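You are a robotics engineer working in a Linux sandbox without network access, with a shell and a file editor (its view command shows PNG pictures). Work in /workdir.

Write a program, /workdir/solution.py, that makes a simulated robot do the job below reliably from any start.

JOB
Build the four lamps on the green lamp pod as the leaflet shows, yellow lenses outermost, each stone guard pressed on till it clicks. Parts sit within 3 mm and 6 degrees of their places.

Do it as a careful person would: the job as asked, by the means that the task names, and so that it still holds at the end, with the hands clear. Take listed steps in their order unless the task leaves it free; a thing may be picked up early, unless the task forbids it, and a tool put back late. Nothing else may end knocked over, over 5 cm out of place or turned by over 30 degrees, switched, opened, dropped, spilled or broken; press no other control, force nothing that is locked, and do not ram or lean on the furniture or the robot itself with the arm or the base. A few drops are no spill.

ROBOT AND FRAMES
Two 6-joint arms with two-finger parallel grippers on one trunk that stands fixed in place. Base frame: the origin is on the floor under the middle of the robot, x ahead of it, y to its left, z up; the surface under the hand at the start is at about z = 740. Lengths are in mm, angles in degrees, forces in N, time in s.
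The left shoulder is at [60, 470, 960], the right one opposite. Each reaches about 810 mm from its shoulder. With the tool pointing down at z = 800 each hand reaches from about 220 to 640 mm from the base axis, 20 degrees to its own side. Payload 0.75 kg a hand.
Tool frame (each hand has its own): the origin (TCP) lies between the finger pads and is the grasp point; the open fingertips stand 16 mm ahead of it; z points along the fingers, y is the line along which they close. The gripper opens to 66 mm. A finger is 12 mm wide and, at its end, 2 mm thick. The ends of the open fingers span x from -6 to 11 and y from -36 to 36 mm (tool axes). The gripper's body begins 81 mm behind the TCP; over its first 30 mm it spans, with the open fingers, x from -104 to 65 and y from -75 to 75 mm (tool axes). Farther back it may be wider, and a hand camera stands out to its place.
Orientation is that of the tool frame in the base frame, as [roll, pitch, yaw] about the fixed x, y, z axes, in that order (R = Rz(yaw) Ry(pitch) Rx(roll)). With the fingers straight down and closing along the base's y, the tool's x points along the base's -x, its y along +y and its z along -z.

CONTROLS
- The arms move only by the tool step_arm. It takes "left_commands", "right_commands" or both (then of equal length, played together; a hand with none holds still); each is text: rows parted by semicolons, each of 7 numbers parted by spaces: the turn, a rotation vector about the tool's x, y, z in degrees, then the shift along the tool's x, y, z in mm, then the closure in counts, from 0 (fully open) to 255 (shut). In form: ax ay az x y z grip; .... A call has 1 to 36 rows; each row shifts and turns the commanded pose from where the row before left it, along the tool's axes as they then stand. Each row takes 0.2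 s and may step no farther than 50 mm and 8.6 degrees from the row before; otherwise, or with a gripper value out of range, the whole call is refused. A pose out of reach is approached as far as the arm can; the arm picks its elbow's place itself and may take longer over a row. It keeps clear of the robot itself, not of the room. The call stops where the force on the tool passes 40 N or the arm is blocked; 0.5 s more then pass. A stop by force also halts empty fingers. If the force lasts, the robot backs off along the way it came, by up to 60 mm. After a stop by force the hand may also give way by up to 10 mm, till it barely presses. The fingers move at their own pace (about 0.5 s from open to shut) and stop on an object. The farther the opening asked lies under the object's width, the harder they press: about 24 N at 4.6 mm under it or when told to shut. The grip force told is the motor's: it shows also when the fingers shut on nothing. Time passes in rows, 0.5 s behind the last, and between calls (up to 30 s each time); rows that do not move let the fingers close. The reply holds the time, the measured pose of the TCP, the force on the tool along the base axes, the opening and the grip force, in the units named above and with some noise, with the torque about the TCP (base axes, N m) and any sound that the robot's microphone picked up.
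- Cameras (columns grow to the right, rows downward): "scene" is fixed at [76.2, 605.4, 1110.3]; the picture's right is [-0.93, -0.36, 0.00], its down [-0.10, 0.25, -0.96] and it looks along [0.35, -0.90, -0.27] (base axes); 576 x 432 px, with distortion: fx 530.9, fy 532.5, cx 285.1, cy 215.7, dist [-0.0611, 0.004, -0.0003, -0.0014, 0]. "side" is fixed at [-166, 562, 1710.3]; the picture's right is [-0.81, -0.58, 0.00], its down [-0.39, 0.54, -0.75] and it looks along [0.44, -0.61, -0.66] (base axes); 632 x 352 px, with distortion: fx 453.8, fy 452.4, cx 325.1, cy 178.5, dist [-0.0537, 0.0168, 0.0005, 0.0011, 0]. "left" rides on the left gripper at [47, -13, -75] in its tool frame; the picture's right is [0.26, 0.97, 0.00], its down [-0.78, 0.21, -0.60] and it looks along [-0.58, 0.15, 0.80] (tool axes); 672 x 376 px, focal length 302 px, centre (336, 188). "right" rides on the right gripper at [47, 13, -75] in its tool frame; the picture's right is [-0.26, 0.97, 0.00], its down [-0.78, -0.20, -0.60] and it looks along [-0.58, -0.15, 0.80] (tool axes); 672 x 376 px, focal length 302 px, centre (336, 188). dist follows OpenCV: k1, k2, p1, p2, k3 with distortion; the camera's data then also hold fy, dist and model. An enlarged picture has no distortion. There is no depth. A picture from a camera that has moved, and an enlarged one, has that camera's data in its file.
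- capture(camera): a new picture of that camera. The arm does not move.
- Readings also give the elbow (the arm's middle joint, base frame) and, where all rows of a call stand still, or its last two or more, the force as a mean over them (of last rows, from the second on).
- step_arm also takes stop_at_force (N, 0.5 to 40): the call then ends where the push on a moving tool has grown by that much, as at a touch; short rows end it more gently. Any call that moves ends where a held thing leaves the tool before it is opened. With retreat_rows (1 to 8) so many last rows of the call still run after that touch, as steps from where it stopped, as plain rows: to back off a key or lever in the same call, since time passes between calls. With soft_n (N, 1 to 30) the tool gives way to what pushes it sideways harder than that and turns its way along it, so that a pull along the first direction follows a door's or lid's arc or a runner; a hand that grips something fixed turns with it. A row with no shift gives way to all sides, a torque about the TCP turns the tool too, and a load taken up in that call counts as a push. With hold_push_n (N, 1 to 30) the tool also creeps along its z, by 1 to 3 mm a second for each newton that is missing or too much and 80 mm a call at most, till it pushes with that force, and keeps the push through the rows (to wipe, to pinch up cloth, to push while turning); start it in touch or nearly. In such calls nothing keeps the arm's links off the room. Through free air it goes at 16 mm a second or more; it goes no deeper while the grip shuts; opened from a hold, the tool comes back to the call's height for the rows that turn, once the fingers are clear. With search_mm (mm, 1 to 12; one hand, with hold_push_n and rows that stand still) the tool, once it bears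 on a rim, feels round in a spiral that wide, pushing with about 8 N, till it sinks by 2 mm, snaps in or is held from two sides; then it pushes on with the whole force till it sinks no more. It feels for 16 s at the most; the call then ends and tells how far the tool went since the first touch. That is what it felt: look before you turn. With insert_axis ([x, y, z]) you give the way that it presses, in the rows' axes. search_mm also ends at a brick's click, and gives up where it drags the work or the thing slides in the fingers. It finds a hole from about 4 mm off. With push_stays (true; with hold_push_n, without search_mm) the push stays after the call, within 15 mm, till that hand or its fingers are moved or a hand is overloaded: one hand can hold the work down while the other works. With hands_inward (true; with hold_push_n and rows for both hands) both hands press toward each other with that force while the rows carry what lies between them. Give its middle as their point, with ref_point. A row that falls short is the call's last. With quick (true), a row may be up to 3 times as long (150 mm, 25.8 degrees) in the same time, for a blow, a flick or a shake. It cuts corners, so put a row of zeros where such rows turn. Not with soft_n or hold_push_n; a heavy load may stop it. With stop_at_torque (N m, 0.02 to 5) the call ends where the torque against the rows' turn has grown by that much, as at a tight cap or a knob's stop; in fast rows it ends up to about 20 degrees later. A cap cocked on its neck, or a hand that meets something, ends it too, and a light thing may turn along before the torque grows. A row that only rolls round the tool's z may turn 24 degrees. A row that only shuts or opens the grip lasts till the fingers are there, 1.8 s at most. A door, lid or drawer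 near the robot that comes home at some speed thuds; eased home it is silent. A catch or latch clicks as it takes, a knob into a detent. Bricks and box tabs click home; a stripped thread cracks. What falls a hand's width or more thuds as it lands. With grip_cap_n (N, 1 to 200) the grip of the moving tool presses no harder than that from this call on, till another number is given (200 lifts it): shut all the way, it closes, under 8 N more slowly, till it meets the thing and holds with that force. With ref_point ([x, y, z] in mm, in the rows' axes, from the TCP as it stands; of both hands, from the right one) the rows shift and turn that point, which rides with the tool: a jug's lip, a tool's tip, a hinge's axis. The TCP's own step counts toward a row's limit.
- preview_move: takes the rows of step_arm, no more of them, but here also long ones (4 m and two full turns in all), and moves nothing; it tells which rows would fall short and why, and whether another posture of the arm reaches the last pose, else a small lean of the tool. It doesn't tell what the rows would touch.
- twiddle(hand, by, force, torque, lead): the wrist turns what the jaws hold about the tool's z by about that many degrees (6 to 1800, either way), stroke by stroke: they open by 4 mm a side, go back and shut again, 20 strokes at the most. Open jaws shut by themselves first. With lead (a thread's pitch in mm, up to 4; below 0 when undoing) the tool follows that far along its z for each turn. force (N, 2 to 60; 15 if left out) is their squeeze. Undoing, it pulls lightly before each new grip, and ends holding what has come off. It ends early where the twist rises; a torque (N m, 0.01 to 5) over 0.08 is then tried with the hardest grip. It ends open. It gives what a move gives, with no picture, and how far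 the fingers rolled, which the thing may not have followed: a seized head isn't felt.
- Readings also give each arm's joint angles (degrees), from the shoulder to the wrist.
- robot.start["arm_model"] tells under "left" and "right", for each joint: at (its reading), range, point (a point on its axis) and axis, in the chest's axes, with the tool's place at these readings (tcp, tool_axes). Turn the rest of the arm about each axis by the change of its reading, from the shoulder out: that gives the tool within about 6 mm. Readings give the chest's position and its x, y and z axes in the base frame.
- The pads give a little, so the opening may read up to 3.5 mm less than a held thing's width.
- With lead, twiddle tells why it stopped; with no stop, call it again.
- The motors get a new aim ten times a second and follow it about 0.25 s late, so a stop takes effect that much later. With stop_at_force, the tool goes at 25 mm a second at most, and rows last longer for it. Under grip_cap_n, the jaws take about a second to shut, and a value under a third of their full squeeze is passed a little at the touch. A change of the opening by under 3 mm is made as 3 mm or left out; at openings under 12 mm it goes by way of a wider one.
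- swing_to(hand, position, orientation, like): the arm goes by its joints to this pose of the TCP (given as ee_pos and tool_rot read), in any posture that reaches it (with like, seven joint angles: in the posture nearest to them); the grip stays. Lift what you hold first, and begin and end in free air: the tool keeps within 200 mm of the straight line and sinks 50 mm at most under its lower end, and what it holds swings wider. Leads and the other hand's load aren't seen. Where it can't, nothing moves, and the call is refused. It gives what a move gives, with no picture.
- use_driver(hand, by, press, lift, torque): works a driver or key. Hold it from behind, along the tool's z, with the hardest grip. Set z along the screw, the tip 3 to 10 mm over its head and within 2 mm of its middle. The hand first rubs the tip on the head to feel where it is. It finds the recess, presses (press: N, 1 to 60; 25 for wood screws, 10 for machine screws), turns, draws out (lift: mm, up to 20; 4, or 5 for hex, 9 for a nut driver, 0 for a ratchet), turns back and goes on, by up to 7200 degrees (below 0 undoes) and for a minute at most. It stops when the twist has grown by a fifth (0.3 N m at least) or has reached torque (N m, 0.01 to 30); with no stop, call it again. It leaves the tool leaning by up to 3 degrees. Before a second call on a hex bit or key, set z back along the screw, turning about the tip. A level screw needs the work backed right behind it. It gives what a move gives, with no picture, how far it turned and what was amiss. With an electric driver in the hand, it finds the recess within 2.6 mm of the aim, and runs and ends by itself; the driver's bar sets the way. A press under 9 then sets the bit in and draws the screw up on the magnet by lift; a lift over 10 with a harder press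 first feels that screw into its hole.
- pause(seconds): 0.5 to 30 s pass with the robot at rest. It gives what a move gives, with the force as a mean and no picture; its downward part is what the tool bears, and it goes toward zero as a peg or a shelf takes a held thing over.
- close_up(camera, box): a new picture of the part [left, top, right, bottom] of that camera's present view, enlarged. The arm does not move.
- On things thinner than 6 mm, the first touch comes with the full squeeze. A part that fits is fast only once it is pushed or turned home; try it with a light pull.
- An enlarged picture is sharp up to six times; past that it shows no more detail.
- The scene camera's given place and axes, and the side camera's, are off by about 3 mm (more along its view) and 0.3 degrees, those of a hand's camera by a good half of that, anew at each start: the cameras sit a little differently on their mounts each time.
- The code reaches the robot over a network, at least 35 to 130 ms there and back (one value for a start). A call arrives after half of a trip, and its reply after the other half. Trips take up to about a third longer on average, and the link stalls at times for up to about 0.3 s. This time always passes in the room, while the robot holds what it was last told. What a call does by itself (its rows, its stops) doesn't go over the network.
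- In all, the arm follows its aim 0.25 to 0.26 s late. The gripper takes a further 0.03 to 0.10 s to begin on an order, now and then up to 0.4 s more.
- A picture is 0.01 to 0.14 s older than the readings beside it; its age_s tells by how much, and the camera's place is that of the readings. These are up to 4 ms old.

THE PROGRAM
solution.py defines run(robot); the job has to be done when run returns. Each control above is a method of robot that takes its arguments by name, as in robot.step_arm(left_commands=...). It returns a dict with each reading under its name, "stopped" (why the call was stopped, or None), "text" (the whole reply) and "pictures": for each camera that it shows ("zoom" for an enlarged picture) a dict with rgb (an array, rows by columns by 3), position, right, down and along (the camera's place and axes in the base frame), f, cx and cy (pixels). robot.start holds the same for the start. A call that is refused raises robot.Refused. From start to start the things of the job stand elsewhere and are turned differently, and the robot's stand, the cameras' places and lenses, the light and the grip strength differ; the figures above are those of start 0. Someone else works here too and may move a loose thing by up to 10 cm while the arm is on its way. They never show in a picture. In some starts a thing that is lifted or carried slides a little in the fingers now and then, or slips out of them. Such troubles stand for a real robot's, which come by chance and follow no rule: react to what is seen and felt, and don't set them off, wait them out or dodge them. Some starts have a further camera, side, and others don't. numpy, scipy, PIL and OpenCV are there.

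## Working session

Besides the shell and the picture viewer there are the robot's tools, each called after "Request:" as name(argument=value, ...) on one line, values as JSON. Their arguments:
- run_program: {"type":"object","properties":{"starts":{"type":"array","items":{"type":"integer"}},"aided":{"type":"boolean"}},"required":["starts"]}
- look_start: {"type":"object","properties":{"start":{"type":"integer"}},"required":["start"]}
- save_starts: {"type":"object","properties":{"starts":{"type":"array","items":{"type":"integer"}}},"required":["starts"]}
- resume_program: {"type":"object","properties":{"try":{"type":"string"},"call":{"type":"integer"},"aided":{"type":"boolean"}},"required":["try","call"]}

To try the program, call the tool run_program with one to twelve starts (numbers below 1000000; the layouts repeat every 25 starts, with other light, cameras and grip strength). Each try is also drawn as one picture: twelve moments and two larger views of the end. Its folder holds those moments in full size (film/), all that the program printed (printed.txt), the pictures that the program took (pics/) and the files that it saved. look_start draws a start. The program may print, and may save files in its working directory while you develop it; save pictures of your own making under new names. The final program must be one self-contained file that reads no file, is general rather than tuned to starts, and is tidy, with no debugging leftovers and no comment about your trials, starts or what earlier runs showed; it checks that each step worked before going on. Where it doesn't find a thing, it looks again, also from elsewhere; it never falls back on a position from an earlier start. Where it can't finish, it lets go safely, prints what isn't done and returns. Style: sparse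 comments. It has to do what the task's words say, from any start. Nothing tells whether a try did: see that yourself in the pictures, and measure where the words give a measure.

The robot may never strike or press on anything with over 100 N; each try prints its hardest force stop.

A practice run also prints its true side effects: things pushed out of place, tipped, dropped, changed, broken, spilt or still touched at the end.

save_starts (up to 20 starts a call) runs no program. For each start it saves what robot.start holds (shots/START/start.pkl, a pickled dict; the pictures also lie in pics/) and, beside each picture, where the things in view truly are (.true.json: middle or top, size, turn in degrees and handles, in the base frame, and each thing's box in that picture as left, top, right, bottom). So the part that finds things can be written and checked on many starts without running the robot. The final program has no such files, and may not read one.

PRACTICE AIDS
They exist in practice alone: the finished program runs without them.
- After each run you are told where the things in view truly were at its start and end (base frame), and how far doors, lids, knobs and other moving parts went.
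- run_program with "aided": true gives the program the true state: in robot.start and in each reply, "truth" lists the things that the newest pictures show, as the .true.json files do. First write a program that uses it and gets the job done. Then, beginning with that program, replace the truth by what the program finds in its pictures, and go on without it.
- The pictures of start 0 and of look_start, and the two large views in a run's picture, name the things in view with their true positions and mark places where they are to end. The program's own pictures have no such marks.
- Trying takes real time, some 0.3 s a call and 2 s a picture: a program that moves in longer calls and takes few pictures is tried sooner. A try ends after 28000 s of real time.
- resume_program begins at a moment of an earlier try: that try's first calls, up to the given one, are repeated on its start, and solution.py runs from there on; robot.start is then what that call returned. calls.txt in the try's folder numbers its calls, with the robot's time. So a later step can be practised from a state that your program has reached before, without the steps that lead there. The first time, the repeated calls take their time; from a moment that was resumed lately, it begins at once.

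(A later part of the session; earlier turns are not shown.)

```bash
cd /workdir && cat dev/c_arm.py dev/d_map.py
```

```text
class Upset(Exception):
    """A step did not go as meant and has to be tried anew."""


def block(*spans):
    return np.stack(np.meshgrid(*[np.linspace(*span) for span in spans]), -1).reshape(-1, 3)


def hand_cloud(width):
    """Points on the fingers, the rail, the camera and the bracket."""
    fingers = [finger_cloud(width, side, length)[3:] for side in (-1, 1) for length in range(0, 67, 5)]
    return np.vstack(fingers + [block((-35, 35, 4), (-75, 75, 9), (-111, -81, 2)), block((38, 65, 3), (-30, 30, 4), (-95, -68, 2)),
                                block((-104, -50, 3), (-28, 28, 3), (-150, -98, 2))])


def fingertip(lean):
    """The middle between the lowest corners of the fingertips."""
    return np.array([np.clip(3.5 + lean, -1.3, 8.35), 0, 15.7])


class Arm:
    """Moves one arm in a frame that is calibrated on what its camera sees."""

    STIFFNESS = np.array([43, 245, 227, 78, 37, 10.4])
    FRICTION = np.array([.35, .8, .3, .1, .1, .3])
    LAG = np.array([.3, 0, -.5, 0, 0, 0])
    MIDDLE = np.array([0, 30, 75, 0, 65, 0.])
    # Joint offsets, joint gains, shift of the whole arm, shift and turn of the hand.
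    SIGMA = np.r_[[3.] * 6, [.01] * 6, 1, 1, 4, 1, 1, 1, .2, .2, .2]

    def __init__(self, robot, side):
        self.robot, self.side = robot, side
        self.sign = 1 if side == 'right' else -1
        self.chain = Chain(robot.start['arm_model'][side], np.array(robot.start['chest position']))
        self.shoulder = self.chain.points[1]
        self.clicks = 0
        self.read(robot.start)
        self.command, self.grip, self.lag = self.reading.copy(), 0, self.LAG.copy()
        self.stated_mount = inv(self.reading) @ self.camera_of(robot.start['pictures'][side])
        self.mount = frame([47.1, 12.5 * self.sign, -75.5], euler([-36.6, 0, 90 + 14.85 * self.sign]))
        self.model, self.sights, self.wood = np.zeros(21), [], None
        self.kind = self.held = None
        self.home = frame([280, -450 * self.sign, 940], attitude(0, 0))

    @staticmethod
    def camera_of(picture):
        R = Rotation.from_matrix(np.array([picture['right'], picture['down'], picture['along']]).T).as_matrix()
        return frame(picture['position'], R)

    def read(self, reply):
        key = self.side + '_'
        self.reading = frame(reply[key + 'ee_pos'], euler(reply[key + 'tool_rot']))
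        self.q = self.chain.ik(self.reading, np.array(reply[key + 'joint angles'])[JOINTS])
        self.width, self.force = reply[key + 'width'], np.array(reply[key + 'force'])
        self.clicks += 'snap' in str(reply.get('heard'))

    def true_pose(self, q, model=None):
        m = self.model if model is None else model
        return moved(self.chain.fk(q + m[:6] + m[6:12] * (q - self.MIDDLE)), m[12:15]) @ twist(m[15:21])

    @property
    def pose(self):
        return self.true_pose(self.q)

    def azimuth(self, p):
        return np.degrees(np.arctan2(p[1] - self.shoulder[1], p[0] - self.shoulder[0]))

    def joints_for(self, T):
        m, az = self.model, self.azimuth(T[:3, 3])
        turn = (az - heading(T) + 180) % 360 - 180
        q = self.chain.ik(moved(T @ inv(twist(m[15:])), -m[12:15]), [self.sign * az, 25, 85, 0, 70, self.sign * turn])
        return (q - m[:6] + m[6:12] * self.MIDDLE) / (1 + m[6:12])

    def margin(self, T):
        """How many degrees the joints keep from their limits at this pose; negative if out of reach."""
        q = self.joints_for(T)
        if norm(untwist(inv(T) @ self.true_pose(q))) > .5:
            return -99
        return min((q - self.chain.range[:, 0]).min(), (self.chain.range[:, 1] - q).min(), q[2] - 8, q[4] - 12)

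    def aim_for(self, T):
        return self.chain.fk(self.joints_for(T) + self.lag)

    def send(self, commands, hold=0, step=40):
        """Play commanded poses, in the frame of the readings."""
        rows = []
        for T in commands:
            d = untwist(inv(self.command) @ T)
            n = int(max(1, np.ceil(norm(d[:3]) / step), np.ceil(norm(d[3:]) / 8)))
            rows += [[*d[3:] / n, *d[:3] @ rot(d[3:] * i / n) / n] for i in range(n)]
            self.command = T
        rows += [[0] * 6] * hold
        for i in range(0, len(rows), 36):
            text = ';'.join(' '.join('%.4f' % v for v in row) + ' %d' % self.grip for row in rows[i:i + 36])
            reply = self.robot.step_arm(**{self.side + '_commands': text})
            self.read(reply)
            if reply['stopped']:
                self.command = self.reading
                raise Upset('%s arm stopped: %s' % (self.side, reply['stopped']))

    def go(self, *poses, **options):
        self.send([self.aim_for(T) for T in poses], **options)

    def shift(self, d, **options):
        self.send([moved(self.command, d)], **options)

    def set_grip(self, width):
        self.grip = int(np.clip(round(255 * (1 - width / 66)), 0, 255))

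    def open_to(self, width):
        self.set_grip(width)
        self.send([], hold=5)

    def rise(self, height):
        """Go straight up, first turning each joint's friction round."""
        T = self.pose
        first = self.joints_for(moved(T, 8 * UP)) - self.q
        usual = np.sign(self.joints_for(moved(T, spin(self.azimuth(T[:3, 3])) @ [4, 4, -4])) - self.q)
        lag = self.lag + self.FRICTION * (np.clip(first / .2, -1, 1) - usual)
        self.send([self.chain.fk(self.joints_for(moved(T, h * UP)) + lag) for h in (0, 2, 5, 9, 15, 25, height) if h <= height])

    def run_up(self, T):
        """The way by which a glide comes to T, per unit."""
        return spin(self.azimuth(T[:3, 3])) @ [-8, -8, 8]

    def glide(self, command):
        """End on a command with every joint moving its usual way, so that friction leaves the same lag each time."""
        back = self.run_up(command)
        path = [moved(self.command, 18 * UP)] if norm(self.command[:3, 3] - command[:3, 3]) < 25 else []
        path += [moved(command, 1.5 * back + 8 * UP)] + [moved(command, k * back) for k in (1.5, 1, .6, .35, .2, .1, .05, 0)]
        self.send(path, hold=2)
        self.lag += .5 * (np.clip(self.chain.ik(command, self.q) - self.q, self.LAG - 1.5, self.LAG + 1.5) - self.lag)

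    def settle(self, T, point=(0, 0, 0), tolerance=1.5):
        """Bring a point of the tool to where it lies at pose T."""
        command = self.aim_for(T)
        for _ in range(4):
            self.glide(command)
            error = apply(T, point) - apply(self.pose, point)
            if norm(error[:2]) < tolerance and abs(error[2]) < 2 * tolerance:
                return
            command = moved(command, np.clip(error, -8, 8))
        if norm(error) > 4:
            raise Upset('the hand did not reach its place')

    def bearing(self, T, point, push):
        """The command with which the soft joints, held at pose T, push a point of the tool down."""
        q = self.joints_for(T)
        tool, axes, points = self.chain.links(q)
        torque = np.cross(axes, (apply(tool, point) - points) / 1000) @ (-push * UP)
        return self.chain.fk(q + self.lag + np.degrees(torque / self.STIFFNESS))

    def look(self, at=None, zoom=1.):
        """A picture, or an enlarged one round a point."""
        if at is None:
            picture = self.robot.capture(camera=self.side)['pictures'][self.side]
        else:
            cam = apply(inv(self.pose @ self.mount), at)
            full, half = np.array([672, 376]), np.array([336, 188]) / max(zoom, 1)
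            centre = np.clip(cam[:2] / cam[2] * 301.5 + full / 2, half, full - half)
            box = [int(round(v)) for v in np.r_[centre - half, centre + half]]
            picture = self.robot.close_up(camera=self.side, box=box)['pictures']['zoom']
        self.q = self.chain.ik(self.camera_of(picture) @ inv(self.stated_mount), self.q)
        view = View(picture, self.pose @ self.mount, self.q)
        for side in (-1, 1):
            view.hide(apply(inv(self.mount), finger_cloud(self.width, side)), 3)
        return view

    def viewpoint(self, target, distance, azimuth, lean, above):
        """The tool's pose that shows the target so many degrees above the picture's middle."""
        R = attitude(azimuth, lean)
        ray = np.array([0, -np.sin(np.radians(above)), np.cos(np.radians(above))]) * distance
        return frame(target - R @ apply(self.mount, ray), R)

    def shows(self, T, X):
        """Which points of the table the camera has well in view at this pose, with the fingers open."""
        cam = apply(inv(T @ self.mount), X)
        u, v = (cam[:, :2] / np.maximum(cam[:, 2:], 1) * 302 + [336, 188]).T
        free = (u > 20) & (u < 652) & (v > 20) & (v < 356)
        for side in (-1, 1):
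            finger = apply(inv(self.mount), finger_cloud(66, side))
            hull = cv2.convexHull((finger[:, :2] / np.maximum(finger[:, 2:], 1) * 302 + [336, 188]).astype(np.float32))
            free[free] = [cv2.pointPolygonTest(hull, point, True) < -20 for point in zip(u[free], v[free])]
        height = apply(T, self.mount[:3, 3])[2] - TABLE
        return free & (norm(cam, axis=1) < min(1.55 * height, 600))

    def measure_mount(self):
        """Find from the open fingers how the camera sits on the hand."""
        view, model, prior = self.look(), finger_outline(self.width), inv(self.mount)
        view.hidden[:] = 0
        fit = view.fit(model, prior, [2, 2, 2, .12, .12, .12], view.search(model, prior, grid((5, .5), (5, .5), (6, 1.5))))
        if fit.cover > .6:
            self.mount = inv(fit.local)
        return fit.cover > .6

    def calibrate(self, view, fit, pod, free):
        """Fit the joints' errors, and the pod's place if free, to all sightings of it. Returns the pod's pose."""
        cov = fit.cov * .25 + np.diag([.3, .3, .3, .15, .15, .15]) ** 2
        self.sights.append((view.q, fit.local, np.linalg.cholesky(np.linalg.inv(cov)).T))

        def place(x):
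            return pod @ twist([x[21], x[22], 0, 0, 0, x[23]])

        def errors(x):
            out = [x[:21] / self.SIGMA, x[21:] / ([50, 50, 10] if free else [.5, .5, .2])]
            for q, local, root in self.sights:
                out.append(root @ untwist(inv(self.true_pose(q, x[:21]) @ self.mount @ local) @ place(x)))
            return np.concatenate(out)

        x = least_squares(errors, np.r_[self.model, 0, 0, 0], x_scale=np.r_[self.SIGMA, 3, 3, 1], loss='soft_l1', f_scale=2, max_nfev=25).x
        self.model = x[:21]
        return place(x) if free else pod


class Part:
    def __init__(self, kind, p):
        self.kind, self.p, self.misses = kind, p, 0


class Table:
    """What is known of the table: where it is bare, the loose parts, and the pod with its lamps."""

    STEP = 5
    PLATFORM_FRONT, PLATFORM_HEIGHT = 175, 90

    def __init__(self, pod):
        self.pod, self.tops, self.parts = pod, ['socket'] * 4, []
        self.origin = np.array([100, pod[1, 3] - 560, TABLE])
        shape = (int(pod[0, 3] + 150) // self.STEP, 1160 // self.STEP)
        self.cells = self.origin + self.STEP * np.dstack([*np.indices(shape), np.zeros(shape)])
        self.bare = np.zeros(shape, bool)
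        self.measure_room()

    def socket(self, k):
        return apply(self.pod, [0, SOCKETS[k], 0])

    def off_pod(self, X):
        local = apply(inv(self.pod), X)
        return np.maximum(abs(local[..., :2]) - [25, POD_LENGTH / 2], 0)

    def in_work_area(self, X):
        d = X - self.pod[:3, 3]
        return (X[..., 0] > self.PLATFORM_FRONT) & (d[..., 0] < 120) & (abs(d[..., 1]) < 400)

    def note(self, sorting):
        view = sorting.view
        self.parts = [part for part in self.parts if not view.visible(view.pixel(part.p + ring(12, 5, 8))).all()
                      or sorting.share(sorting.bare, part.p + ring(7, 7)) < .7]
        for p in sorting.blobs():
            found = self.in_work_area(p) and norm(self.off_pod(p)) > 8 and sorting.identify(p)
            if found:
                self.parts = [part for part in self.parts if norm((part.p - found[1])[:2]) > 20] + [Part(*found)]
        clear = sorting.bare.astype(np.uint8)
        for cloud in [part.p + 1.25 * SHAPES[part.kind].cloud for part in self.parts] + [apply(self.pod, block((-42, 42, 2), (-116, 116, 2), (-20, 12, 2)))]:
            cv2.fillConvexPoly(clear, view.hull(apply(inv(view.pose), cloud)), 1)
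        uv = view.pixel(self.cells)
        at = np.clip(uv, 0, view.size - 1).astype(int)
        self.bare |= view.visible(uv) & (clear[at[..., 1], at[..., 0]] > 0)

    def measure_room(self):
        """Distances from whatever is not table. Behind the pod that is taken to rise like the leaflets."""
        x = self.cells[..., 0]
        unknown = binary_opening(~self.bare, np.ones((2, 2)))
        behind = x - np.maximum.accumulate(np.where(unknown, self.pod[0, 3] + 45, np.maximum(x, self.pod[0, 3] + 45)))
        height = unknown * np.clip(2.9 * behind, 50, 280)
        gap = (np.cumsum(self.bare, 0) == 0) & (x < self.cells[self.bare][:, 0].min(initial=np.inf) + 20) & self.bare.any(0)
        height[gap] = 0
        height[x <= self.PLATFORM_FRONT] = self.PLATFORM_HEIGHT
        solid = (self.STEP * np.arange(70) <= height[..., None]) & (height[..., None] > 0)
        self.room = distance_transform_edt(~solid) * self.STEP

    def clearance(self, X, but=None):
        """The least distance of points from things, leaving out a loose part, or a lamp and the pod."""
        gaps = [map_coordinates(self.room, ((X - self.origin) / self.STEP).T, order=1, mode='nearest').min() - 5]
        stands = [(part.kind, part.p) for part in self.parts if part is not but]
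        stands += [(kind, self.socket(k) + SEAT[kind] * UP) for k, kind in enumerate(self.tops) if k != but]
        for kind, p in stands:
            beside, over = norm(X[:, :2] - p[:2], axis=1) - SHAPES[kind].radius, X[:, 2] - p[2] - SHAPES[kind].height
            gaps.append(np.maximum(beside, over).min())
        if but not in range(4):
            gaps.append(np.maximum(norm(self.off_pod(X), axis=1), X[:, 2] - POD_TOP).min())
        return min(gaps)

    def free_spots(self, near):
        """Places to set a part down, nearest first."""
        inner = distance_transform_edt(self.bare)[::4, ::4] * self.STEP > 45
        spots = [p for p in self.cells[::4, ::4][inner] if self.in_work_area(p) and self.clearance(p[None]) > 45]
        return sorted(spots, key=lambda p: norm(p - near))
```

```bash
cd /workdir && cat dev/e_job.py; cat dev/dbg.py
```

```text
STEPS = [['reflector'] * 4, ['yellow', 'white', 'white', 'yellow'], ['guard'] * 4]
NAMES = {'reflector': 'reflector', 'yellow': 'yellow lens', 'white': 'white lens', 'guard': 'stone guard'}
# How far the fingertips stay over a part's base.
GRIP_HEIGHT = {'reflector': 2, 'yellow': 1.5, 'white': 1.5, 'guard': 8}
# A cap comes in slanted, so that its low inner edge hooks on the rim below: the edge's radius and the slant.
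HOOK = {'reflector': (0, 0), 'yellow': (15.5, 12), 'white': (15.5, 12), 'guard': (18, 7)}
SLANTED_WAY = np.array([[-11, -3, 10], [-7, -1, 4], [-3.5, 0, -.5], [.3, 0, -4.3]])
LEVEL_WAY = np.array([[-7, -3, 12], [-3.5, -1, 7], [-1.8, 0, 4], [-.7, 0, 1.5], [0, 0, -2]])
LEANS = sorted(range(-28, 45, 4), key=lambda lean: abs(lean - 6))
TURNS = (0, 15, -15, 30, -30, 45, -45, 60, -60)
WORST = 12.


def grasp_pose(kind, p, azimuth, lean, slant=0):
    R, pad = attitude(0, lean), np.array([3, 0, 11.5])
    grasp = frame((GRIP_HEIGHT[kind] - (R @ (fingertip(lean) - pad))[2]) * UP - R @ pad, R)
    return frame(p, spin(azimuth) @ rot([0, -slant, 0])) @ grasp


def drawn_back(T):
    return T @ frame([0, 0, -55])


def diameter(kind):
    return 2 * SHAPES[kind].radius


class Job:
    def __init__(self, robot):
        self.right, self.left = Arm(robot, 'right'), Arm(robot, 'left')
        self.arm, self.table, self.stations = self.left, None, None
        self.clicked = [False] * 4

    # Moving about

    def use(self, arm):
        if arm is not self.arm:
            self.travel(self.arm.home)
            self.arm = arm
        if not arm.sights:
            self.calibrate()

    def travel(self, goal):
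        """Go to a pose, no higher on the way than the things on the table ask."""
        arm = self.arm
        start, cloud = arm.pose, hand_cloud(max(arm.width, 66 * (1 - arm.grip / 255)))
        if arm.kind:
            cloud = np.vstack([cloud, apply(arm.held, SHAPES[arm.kind].cloud[::4])])
        d, turn = goal[:3, 3] - start[:3, 3], rotvec(goal[:3, :3] @ start[:3, :3].T)
        shares = np.linspace(0, 1, 2 + int(max(norm(d) / 25, norm(turn) / 6)))
        way = [frame(start[:3, 3] + s * d, rot(s * turn) @ start[:3, :3]) for s in shares]
        if self.table:
            def room(T):
                X = apply(T, cloud)
                return min(self.table.clearance(X), X[:, 2].min() - TABLE)

            need = min(16, room(goal) - 2)
            for level in np.arange(min(start[2, 3], goal[2, 3]), 1100, 10):
                lifted = [moved(T, max(0, level - T[2, 3]) * UP) for T in way]
                if all(room(T) > min(need, room(start) - 2 + 30 * s * len(way)) for s, T in zip(shares, lifted)):
                    way = lifted + [goal]
                    break
            else:
                raise Upset('no free way for the hand')
        way = [T for T, before in zip(way, [start] + way) if norm(untwist(inv(before) @ T)) > .1]
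        arm.go(*way, hold=3)

    def vantage(self, target, distance, turn, lean):
        """A pose within reach that shows the target about as asked."""
        arm = self.arm
        for k in range(11):
            T = arm.viewpoint(target, distance + 25 * k, arm.azimuth(target) + arm.sign * turn * (1 - k / 10), lean + 2 * k, 21)
            if arm.margin(T) > 4 and self.table.clearance(apply(T, hand_cloud(66))) > 20:
                return T

    # Finding the pod and the parts

    def spot_pod(self):
        """Look down from several places till the pod shows. Returns its pose and the fit."""
        arm = self.arm
        arm.set_grip(66)
        for x, y, azimuth, lean in ((300, -200, 15, -8), (380, -200, 15, 0), (300, -300, 15, -8), (330, -100, 0, 0), (400, -280, 40, 10), (280, -380, 50, 0)):
            if arm is self.left:
                y, azimuth, lean = y + 330, azimuth - 55, lean + 15
            T = frame([x, y, 1050], attitude(azimuth, lean))
            if arm.margin(T) < 3:
                continue
            self.travel(T)
            if not arm.sights and not arm.measure_mount():
                continue
            guess, wood = find_pod(arm.look())
            if guess is not None:
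                view, fit = self.see_pod(guess, 18, 4)
                if fit.cover > .5:
                    arm.wood = wood
                    return view, fit
        raise Upset('the lamp pod was not found')

    def see_pod(self, guess, reach, turn):
        arm, model = self.arm, Lamps(self.table.tops if self.table else ['socket'] * 4)
        view = arm.look(guess[:3, 3], norm(apply(arm.pose, arm.mount[:3, 3]) - guess[:3, 3]) / 170)
        start = view.search(model, inv(view.pose) @ guess, grid((reach, 1.2), (reach, 1.2), (0, 1), (0, 1), (0, 1), (turn, 1.5)))
        return view, view.fit(model, start, [10, 10, 10, 3, 3, 3])

    def calibrate(self):
        """Learn the arm's errors from views of the pod. The first arm also sets where the pod is."""
        arm, first = self.arm, self.table is None
        view, fit = self.spot_pod()
        pod = frame([*fit.p[:2], POD_TOP], spin(heading(fit.world))) if first else self.table.pod
        pod = arm.calibrate(view, fit, pod, first)
        if first:
            self.table = Table(pod)
        for distance, turn, lean in ((260, -45, 15), (230, -10, 10), (240, 20, 20), (170, 5, 32), (170, -25, 20), (300, -5, -5)):
            T = self.vantage(pod[:3, 3], distance, turn, lean)
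            if T is not None:
                self.travel(T)
                view, fit = self.see_pod(pod, 18, 0)
                if fit.cover > .5 and fit.seen > .6:
                    pod = self.table.pod = arm.calibrate(view, fit, pod, first)
        if len(arm.sights) < 4:
            arm.sights = []
            raise Upset('the pod did not show from enough sides')
        if first:
            self.table = Table(pod)

    def locate_pod(self):
        self.use(self.right)
        self.right.set_grip(66)
        self.travel(self.vantage(self.table.pod[:3, 3], 230, -10, 10))
        fit = self.see_pod(self.table.pod, 14, 6)[1]
        if fit.cover < .45:
            fit = self.spot_pod()[1]
        self.table.pod = frame([*fit.p[:2], POD_TOP], spin(heading(fit.world)))

    def survey(self, near=None):
        """Look over the work area, or round a point, from places that were used least."""
        arm, table = self.right, self.table
        self.use(arm)
        arm.set_grip(66)
        cells = table.cells[::4, ::4][table.in_work_area(table.cells[::4, ::4])]
        if self.stations is None:
            poses = [frame([x, table.pod[1, 3] + y, z], attitude(azimuth, lean)) for x in (250, 340, 430) for y in range(-300, 181, 120)
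                     for z in (980, 1060) for azimuth in (-15, 15, 50) for lean in (-15, -3, 9)]
            self.stations = [[T, 1.] for T in poses if arm.margin(T) > 4]
        shown = np.array([arm.shows(T, cells) for T, _ in self.stations])
        wanted = np.ones(len(cells)) if near is None else 1. * (norm((cells - near)[:, :2], axis=1) < 130)
        for _ in range(9):
            gains = shown @ wanted
            best = (gains * [weight for _, weight in self.stations]).argmax()
            if gains[best] < 6:
                break
            self.travel(self.stations[best][0])
            table.note(Sorting(arm.look(), arm.wood))
            self.stations[best][1] *= .5
            wanted[shown[best]] = 0
        table.measure_room()

    # Choosing how to grip

    def best_turn(self, arm, kind, p, lean, but, bound=WORST):
        """The cost and azimuth of the best way to have the part at p in the hand with this lean."""
        placing, best = but in range(4), (np.inf, None)
        cloud = hand_cloud(diameter(kind) + (8 if placing else 14))
        for turn in TURNS:
            cost, azimuth = abs(turn) / (10 if placing else 20), arm.azimuth(p) + turn
            if cost >= min(bound, best[0]):
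                break
            T = grasp_pose(kind, p, azimuth, lean, HOOK[kind][1] * placing)
            above = moved(T, 1.5 * arm.run_up(T) + 25 * UP)
            poses = [T, above] if placing else [T, above, drawn_back(T)]
            room = self.table.clearance(np.vstack([apply(pose, cloud) for pose in poses]), but)
            cost += (max(0, 6 - room) / 4 if placing else max(0, 10 - room) / 3) ** 2
            if cost < min(bound, best[0]):
                margin = min(arm.margin(pose) for pose in poses)
                cost += max(0, 10 - margin) / 3 if margin > 0 else np.inf
                if cost < min(bound, best[0]):
                    best = cost, azimuth
        return best

    def best_grip(self, arm, kind, p, but, leans, bound=WORST):
        """The cost, azimuth and lean of the best grip, given what each lean costs."""
        best = np.inf, None, None
        for lean, cost in leans.items():
            if cost < bound:
                more, azimuth = self.best_turn(arm, kind, p, lean, but, bound - cost)
                if azimuth is not None:
                    best = cost + more, azimuth, lean
                    bound = best[0]
        return best

    def plan_relay(self, parts, leans, bound):
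        """The best way to set one of the parts where the right hand can grip it with one of the leans."""
        best = None
        for part in parts:
            spots = self.table.free_spots(part.p)
            for arm in (self.right, self.left):
                for lean in LEANS:
                    cost = 3 + abs(lean - 6) / 12 + (arm is self.left)
                    more, azimuth = self.best_turn(arm, part.kind, part.p, lean, part, bound - cost)
                    for spot in spots[::3] if azimuth is not None else ():
                        total = cost + more + norm(spot - part.p) / 200
                        if total + min(leans.values()) >= bound:
                            break
                        if arm.margin(grasp_pose(part.kind, spot, arm.azimuth(spot), lean)) > 4:
                            put, heading_there = self.best_turn(arm, part.kind, spot, lean, part, min(bound - total, 2))
                            total += put + self.best_grip(self.right, part.kind, spot, part, leans, bound - total - put)[0]
                            if total < bound:
                                bound, best = total, (arm, part, azimuth, lean, spot, heading_there)
        return best

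    def fetch(self, kind, k):
        """Take a part so that it can go on lamp k. Returns the hand's azimuth there."""
        table, arm = self.table, self.right
        ways = {lean: self.best_turn(arm, kind, table.socket(k) + SEAT[kind] * UP, lean, k) for lean in LEANS}
        leans = {lean: way[0] + abs(lean - 6) / 12 for lean, way in ways.items() if way[1] is not None}
        if not leans:
            raise Upset('the lamp is out of reach')
        leans = {lean: cost - min(leans.values()) for lean, cost in sorted(leans.items(), key=lambda item: item[1])}
        for _ in range(4):
            parts = [part for part in table.parts if part.kind == kind]
            if not parts:
                self.survey()
                continue
            grips = [self.best_grip(arm, kind, part.p, part, leans) for part in parts]
            (cost, azimuth, lean), part = min(zip(grips, parts), key=lambda pair: pair[0][0] + 2 * pair[1].misses)
            relay = self.plan_relay(parts, leans, min(cost, 2 * WORST)) if cost > 3.5 else None
            if relay:
                helper, part, azimuth, lean, spot, azimuth_there = relay
                self.use(helper)
                self.pick(part, azimuth, lean)
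                self.set_down(spot, azimuth_there)
            elif azimuth is not None:
                self.use(arm)
                self.pick(part, azimuth, lean)
                return ways[lean][1]
            else:
                break
        raise Upset('no %s was found within reach' % NAMES[kind])

    # Handling parts

    def pick(self, part, azimuth, lean):
        arm, kind, shape = self.arm, part.kind, SHAPES[part.kind]
        self.last_seen = part.p
        arm.set_grip(diameter(kind) + 14)
        self.travel(drawn_back(grasp_pose(kind, part.p, azimuth, lean)))
        view = arm.look(part.p + 6 * UP, 1.8)
        start = view.search(shape, inv(view.pose) @ frame(part.p), grid((18, 1), (18, 1), (6, 3)))
        fit = view.fit(shape, start, [10, 10, 5, 1, 1, .01])
        part.misses += 1
        if fit.cover < (.45 if kind == 'reflector' else .65) or Sorting(view, arm.wood).kind_at(fit.world) != kind:
            self.table.parts.remove(part)
            raise Upset('the %s is not where it was' % NAMES[kind])
        self.grasp(kind, fit.p, azimuth, lean)
        self.table.parts.remove(part)
        arm.rise(30)

    def grasp(self, kind, p, azimuth, lean):
        arm, goal = self.arm, grasp_pose(kind, p, azimuth, lean)
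        hover = (SHAPES[kind].height + 6 - GRIP_HEIGHT[kind]) * UP
        arm.settle(moved(goal, hover))
        for share in (.4, 0):
            arm.shift((goal[:3, 3] + share * hover - arm.pose[:3, 3]) * [.5, .5, 1], step=6, hold=1)
        arm.open_to(0)
        if not -4 < arm.width - diameter(kind) < 2:
            raise Upset('the grip on the %s missed' % NAMES[kind])
        arm.kind, arm.held = kind, inv(arm.pose) @ frame(p, spin(azimuth))
        arm.held[1, 3] = 0

    def release(self, wider):
        arm = self.arm
        arm.open_to(diameter(arm.kind) + wider)
        arm.kind = arm.held = None
        arm.rise(45)

    def set_down(self, spot, azimuth):
        arm, kind = self.arm, self.arm.kind
        self.travel(frame(spot + 25 * UP, spin(azimuth)) @ inv(arm.held))
        self.see_held()
        arm.settle(frame(spot + 10 * UP, spin(azimuth)) @ inv(arm.held), arm.held[:3, 3], 3)
        arm.shift((TABLE - 1.5 - (arm.pose @ arm.held)[2, 3]) * UP, step=4, hold=2)
        self.table.parts.append(Part(kind, np.r_[(arm.pose @ arm.held)[:2, 3], TABLE]))
        self.release(14)

    def see_held(self, also=None):
        """Measure anew how the part sits in the fingers. Returns the view with the part blanked out."""
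        arm, shape = self.arm, SHAPES[self.arm.kind]
        if arm.width < diameter(arm.kind) - 5:
            raise Upset('the %s has slipped out' % NAMES[arm.kind])
        middle = apply(arm.pose @ arm.held, [0, 0, 6])
        view = arm.look(middle, 2) if also is None else arm.look(.7 * also + .3 * middle, 1.6)
        steps = frame([0, 0, 6]) @ grid((4.8, .6), (0, 1), (4.8, .6), (0, 1), (25, 2.5)) @ frame([0, 0, -6])
        fit = view.fit(shape, view.search(shape, inv(arm.mount) @ arm.held, steps), [3, .7, 3, .7, 5, .01])
        if fit.cover < .4:
            raise Upset('the %s does not sit right in the fingers' % NAMES[arm.kind])
        arm.held = arm.mount @ fit.local
        view.hide(apply(fit.local, shape.cloud), 3)
        return view

    def aim_at(self, view, k):
        """The middle of lamp k on the pod's top, as this view shows it."""
        table, below = self.table, self.table.tops[k]
        prior = inv(view.pose) @ frame(table.socket(k) + SEAT[below] * UP)
        fit = view.fit(SHAPES[below], view.search(SHAPES[below], prior, grid((12, .5), (12, .5))), [3, 3, .7, .5, .5, .01])
        if fit.cover < .45 or fit.seen < .35:
            raise Upset('lamp %d is not where it was' % (k + 1))
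        table.pod[:2, 3] += (fit.p - table.socket(k))[:2]
        return fit.p - SEAT[below] * UP

    def place(self, k, azimuth):
        arm, table, kind = self.arm, self.table, self.arm.kind
        radius, slant = HOOK[kind]
        Z, edge, way = spin(azimuth), np.array([-radius, 0, 0]), SLANTED_WAY if slant else LEVEL_WAY
        R, rim = Z @ rot([0, -slant, 0]), Z @ [.5 - radius, 0, RIM[table.tops[k]]]

        def pose(centre, step):
            return frame(centre + rim + Z @ step - R @ edge, R) @ inv(arm.held)

        self.last_seen = table.socket(k)
        over = pose(table.socket(k), [0, 0, 0])
        self.travel(arm.viewpoint(table.socket(k) + 8 * UP, 140, azimuth, leaning(over), 23))
        centre = self.aim_at(self.see_held(table.socket(k)), k)
        if arm.margin(pose(centre, way[-1])) < -2:
            raise Upset('the %s has turned in the fingers' % NAMES[kind])
        arm.glide(arm.aim_for(pose(centre, way[0])))
        self.see_held()
        for step in way[1:]:
            d = centre + rim + Z @ step - apply(arm.pose @ arm.held, edge)
            arm.shift(np.maximum(d, [-6, -6, -6]), step=3, hold=1)
        self.seat(centre + SEAT[kind] * UP, 4 if slant else 1.5)
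        self.release(8)
        return centre

    def seat(self, goal, push):
        """Lower the held part, leaning on it lightly over the last stretch."""
        arm = self.arm
        point = apply(arm.held, [0, 0, 5])
        lag = arm.lag
        arm.lag = np.clip(arm.chain.ik(arm.command, arm.q) - arm.q, lag - arm.FRICTION, lag + arm.FRICTION)
        before = np.inf
        for _ in range(6):
            d = goal + 5 * UP - apply(arm.pose, point)
            near = d[2] > -4.5
            if d[2] > -.3 or near and before + d[2] < .4:
                break
            before = -d[2] if near else np.inf
            d = np.r_[.5 * np.clip(d[:2], -1, 1), max(d[2], -4)]
            arm.send([arm.bearing(moved(arm.pose, d), point, push * near)], step=3, hold=1)
        arm.lag = lag

    def inspect(self, kind, centre, azimuth):
        """Look at a part just put on. Returns its fit, and whether it is seated."""
        shape, seat = SHAPES[kind], centre + SEAT[kind] * UP
        view = self.arm.look(seat + 6 * UP, 2)
        start = view.search(shape, inv(view.pose) @ frame(seat + 3 * UP, spin(azimuth)), grid((9, 1), (6, 1), (6, 1.5), (0, 1), (20, 5)))
        fit = view.fit(shape, start, [3, 3, 3, 6, 6, .01])
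        return fit, fit.cover > .45 and fit.p[2] < seat[2] + 2.5 and tilt(fit.world) < 6

    def press(self, k, top, width, pushes):
        """Push down on a point with the fingertips, harder each time, till there is a click."""
        arm, clicks = self.arm, self.arm.clicks
        azimuth = arm.azimuth(top)

        def pose(lean):
            return frame(top - attitude(azimuth, lean) @ fingertip(lean), attitude(azimuth, lean))

        lean = max(range(4, 49, 2), key=lambda lean: min(arm.margin(pose(lean)), 12) - lean / 20)
        T, tip = pose(lean), fingertip(lean)
        arm.set_grip(width)
        arm.settle(moved(T, 6 * UP), tip)
        lag = arm.lag
        arm.lag = np.clip(arm.chain.ik(arm.command, arm.q) - arm.q, lag - arm.FRICTION, lag + arm.FRICTION)
        for push in pushes:
            arm.send([arm.bearing(T, tip, push)], step=5, hold=2)
            if arm.clicks > clicks:
                break
        arm.send([arm.bearing(arm.pose, tip, 0)], step=12, hold=1)
        arm.lag = lag
        arm.rise(45)

    def put_on(self, kind, k):
        table, arm = self.table, self.right
        azimuth = self.fetch(kind, k)
        clicks = arm.clicks
        centre = self.place(k, azimuth)
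        fit, seated = self.inspect(kind, centre, azimuth)
        if not seated and fit.cover > .45:
            self.press(k, fit.p + SHAPES[kind].height * UP, 34 * (kind == 'guard'), (3, 6))
            arm.open_to(diameter(kind) + 8)
            fit, seated = self.inspect(kind, centre, azimuth)
        if not seated:
            raise Upset('the %s did not seat' % NAMES[kind])
        table.tops[k] = kind
        table.pod[:2, 3] += (fit.p - table.socket(k))[:2]
        if kind == 'guard':
            if arm.clicks == clicks:
                self.press(k, fit.p + SHAPES[kind].height * UP, 34, (4, 10, 15, 20, 25, 30, 35))
            self.clicked[k] = arm.clicks > clicks

    def recover(self):
        arm = self.arm
        if arm.kind and arm.width > diameter(arm.kind) - 5:
            arm.rise(30)
            for spot in self.table.free_spots(arm.pose[:3, 3]):
                T = frame(spot, spin(arm.azimuth(spot))) @ inv(arm.held)
                if arm.margin(T) > 3 and self.table.clearance(apply(T, hand_cloud(55))) > 10:
                    self.set_down(spot, arm.azimuth(spot))
                    break
        else:
            arm.kind = arm.held = None
            arm.open_to(max(arm.width + 6, 45))
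            arm.rise(45)
        self.locate_pod()
        self.survey(self.last_seen)

    def build(self):
        self.use(self.right)
        self.survey()
        for step, kinds in enumerate(STEPS):
            if step:
                self.locate_pod()
            for k in (3, 2, 1, 0):
                for attempt in range(3):
                    try:
                        self.put_on(kinds[k], k)
                        break
                    except Upset as trouble:
                        print('Trying again:', trouble)
                        self.recover()
                else:
                    return
        self.travel(self.arm.home)


def run(robot):
    Job(robot).build()


import pickle, time, traceback
np.set_printoptions(precision=1, suppress=True, linewidth=220)
LOG = []; TXT = []; N = [0]; CUR = {}
def say(*a):
    TXT.append(' '.join(('%.2f' % x if isinstance(x, float) else str(x)) for x in a))
def draw(view, *fits, s=2):
    im = cv2.resize(view.raw[:, :, ::-1], None, fx=s, fy=s, interpolation=cv2.INTER_CUBIC)
    cs, _ = cv2.findContours(cv2.resize(view.hidden, None, fx=s, fy=s), cv2.RETR_LIST, cv2.CHAIN_APPROX_NONE); cv2.drawContours(im, cs, -1, (255, 120, 0), 1)
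    for f in fits:
        if f is None: continue
        for p in f.edges[0]: cv2.circle(im, (int(p[0] * s + 1), int(p[1] * s + 1)), 2, (0, 0, 255), -1)
        for p in f.edges[1]: cv2.circle(im, (int(p[0] * s + 1), int(p[1] * s + 1)), 2, (0, 255, 0), -1)
    return im
def callers():
    return [f.name for f in traceback.extract_stack() if f.name in Job.__dict__]
def wrap(cls, name, before=None, after=None):
    if name not in cls.__dict__: return
    f = cls.__dict__[name]
    def g(self, *a, **k):
        if before: before(self, *a, **k)
        r = f(self, *a, **k)
        if after: after(r, self, *a, **k)
        return r
    setattr(cls, name, g)
def on_look(v, A, *a, **k):
    tag = callers()[-1]; v.n = len(LOG)
    LOG.append(dict(tag=tag, pic=dict(rgb=cv2.imencode('.png', v.raw)[1], f=v.f, cx=v.centre[0] + .5, cy=v.centre[1] + .5), pose=v.pose, mount=A.mount, width=A.width, q=v.q, wood=A.wood, kind=A.kind, held=A.held, side=A.side, fits=[], call=N[0]))
def on_fit(f, v, model, *a, **k):
    c = callers()
    if not hasattr(v, 'n') or not c: return
    name = [k for k, s in SHAPES.items() if s is model]
    LOG[v.n]['fits'].append(dict(edges=f.edges, world=f.world, cover=f.cover, seen=f.seen, name=name, by=c[-1]))
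    if c[-1] != 'survey': say('   #%d' % v.n, c[-1], *name, f.p, 'tilt %.1f' % tilt(f.world), 'cov', float(f.cover), float(f.seen))
def on_send(r, A, *a, **k):
    c = callers(); J = CUR.get('job')
    if c and c[-1] in ('place', 'seat', 'press') and 'centre' in CUR:
        Z = spin(A.azimuth(CUR['centre']))
        p = apply(A.pose, A.held[:3, 3] if A.kind else fingertip(10))
        say('      ', c[-1], (p - CUR['centre']) @ Z, A.force @ Z, A.width, A.clicks)
def on_aim(r, J, *a): CUR['centre'] = r
class Spy:
    def __init__(self, robot): self.robot, self.start, self.Refused = robot, robot.start, robot.Refused
    def __getattr__(self, name):
        def call(**k):
            N[0] += 1; r = getattr(self.robot, name)(**k)
            x = {k: v for k, v in r.items() if not (k.startswith(('left_', 'right_', 'chest', 'right joints', 'left joints')) or k in ('text', 'truth', 'pictures', 'time', 'stops so far', 'taken') or 'times; it has' in k) and v is not None}
            if x: say('   !! call', N[0], callers()[-1:], str(x)[:400])
            return r
        return call
def trace():
    wrap(Arm, 'look', after=on_look); wrap(View, 'fit', after=on_fit); wrap(Arm, 'send', after=on_send); wrap(Job, 'aim_at', after=on_aim)
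    wrap(Job, 'put_on', lambda J, kind, k: (CUR.pop('centre', 0), say('PUT', kind, k, 'call', N[0], 'pod', untwist(J.table.pod)[[0, 1, 5]], 't %.0f' % (time.time() - CUR['t0']))))
    wrap(Job, 'pick', lambda J, part, az, lean: say('  pick', J.arm.side, part.kind, part.p, 'turn %.0f' % (az - J.arm.azimuth(part.p)), 'lean', lean))
    wrap(Job, 'grasp', after=lambda r, J, kind, p, az, lean: say('   grasped', J.arm.width, untwist(grasp_pose(kind, np.zeros(3), 0, lean) @ J.arm.held), 'lag', J.arm.lag))
    wrap(Job, 'see_held', lambda J, *a: CUR.update(h=J.arm.held), lambda r, J, *a: say('   held moved', untwist(inv(CUR['h']) @ J.arm.held)))
    wrap(Job, 'set_down', lambda J, spot, az: say('  set_down', spot, 'turn %.0f' % (az - J.arm.azimuth(spot))))
    wrap(Job, 'place', lambda J, k, az: say('  place turn %.0f' % (az - J.arm.azimuth(J.table.socket(k))), J.table.socket(k)))
    wrap(Job, 'survey', after=lambda r, J, *a: (say(' survey', *['%s(%d,%d)' % (p.kind[0], *p.p[:2]) for p in J.table.parts]), CUR.update(table=dict(J.table.__dict__, room=None, parts=[(p.kind, p.p) for p in J.table.parts]))))
    wrap(Job, 'calibrate', after=lambda r, J: say(' calibrated', J.arm.side, J.arm.model[:6], len(J.arm.sights), untwist(J.table.pod)))
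    wrap(Upset, '__init__'); Upset.__init__ = lambda e, text: (Exception.__init__(e, text), say('UPSET', text, 'call', N[0]))[0]
plain_run = run
def run(robot):
    trace(); CUR['t0'] = time.time()
    try: plain_run(Spy(robot))
    finally:
        say('END call', N[0], 't %.0f' % (time.time() - CUR['t0']))
        open('log.txt', 'w').write('\n'.join(TXT) + '\n'); pickle.dump(LOG + [dict(tag='table', table=CUR.get('table'))], open('log.pkl', 'wb'))
```

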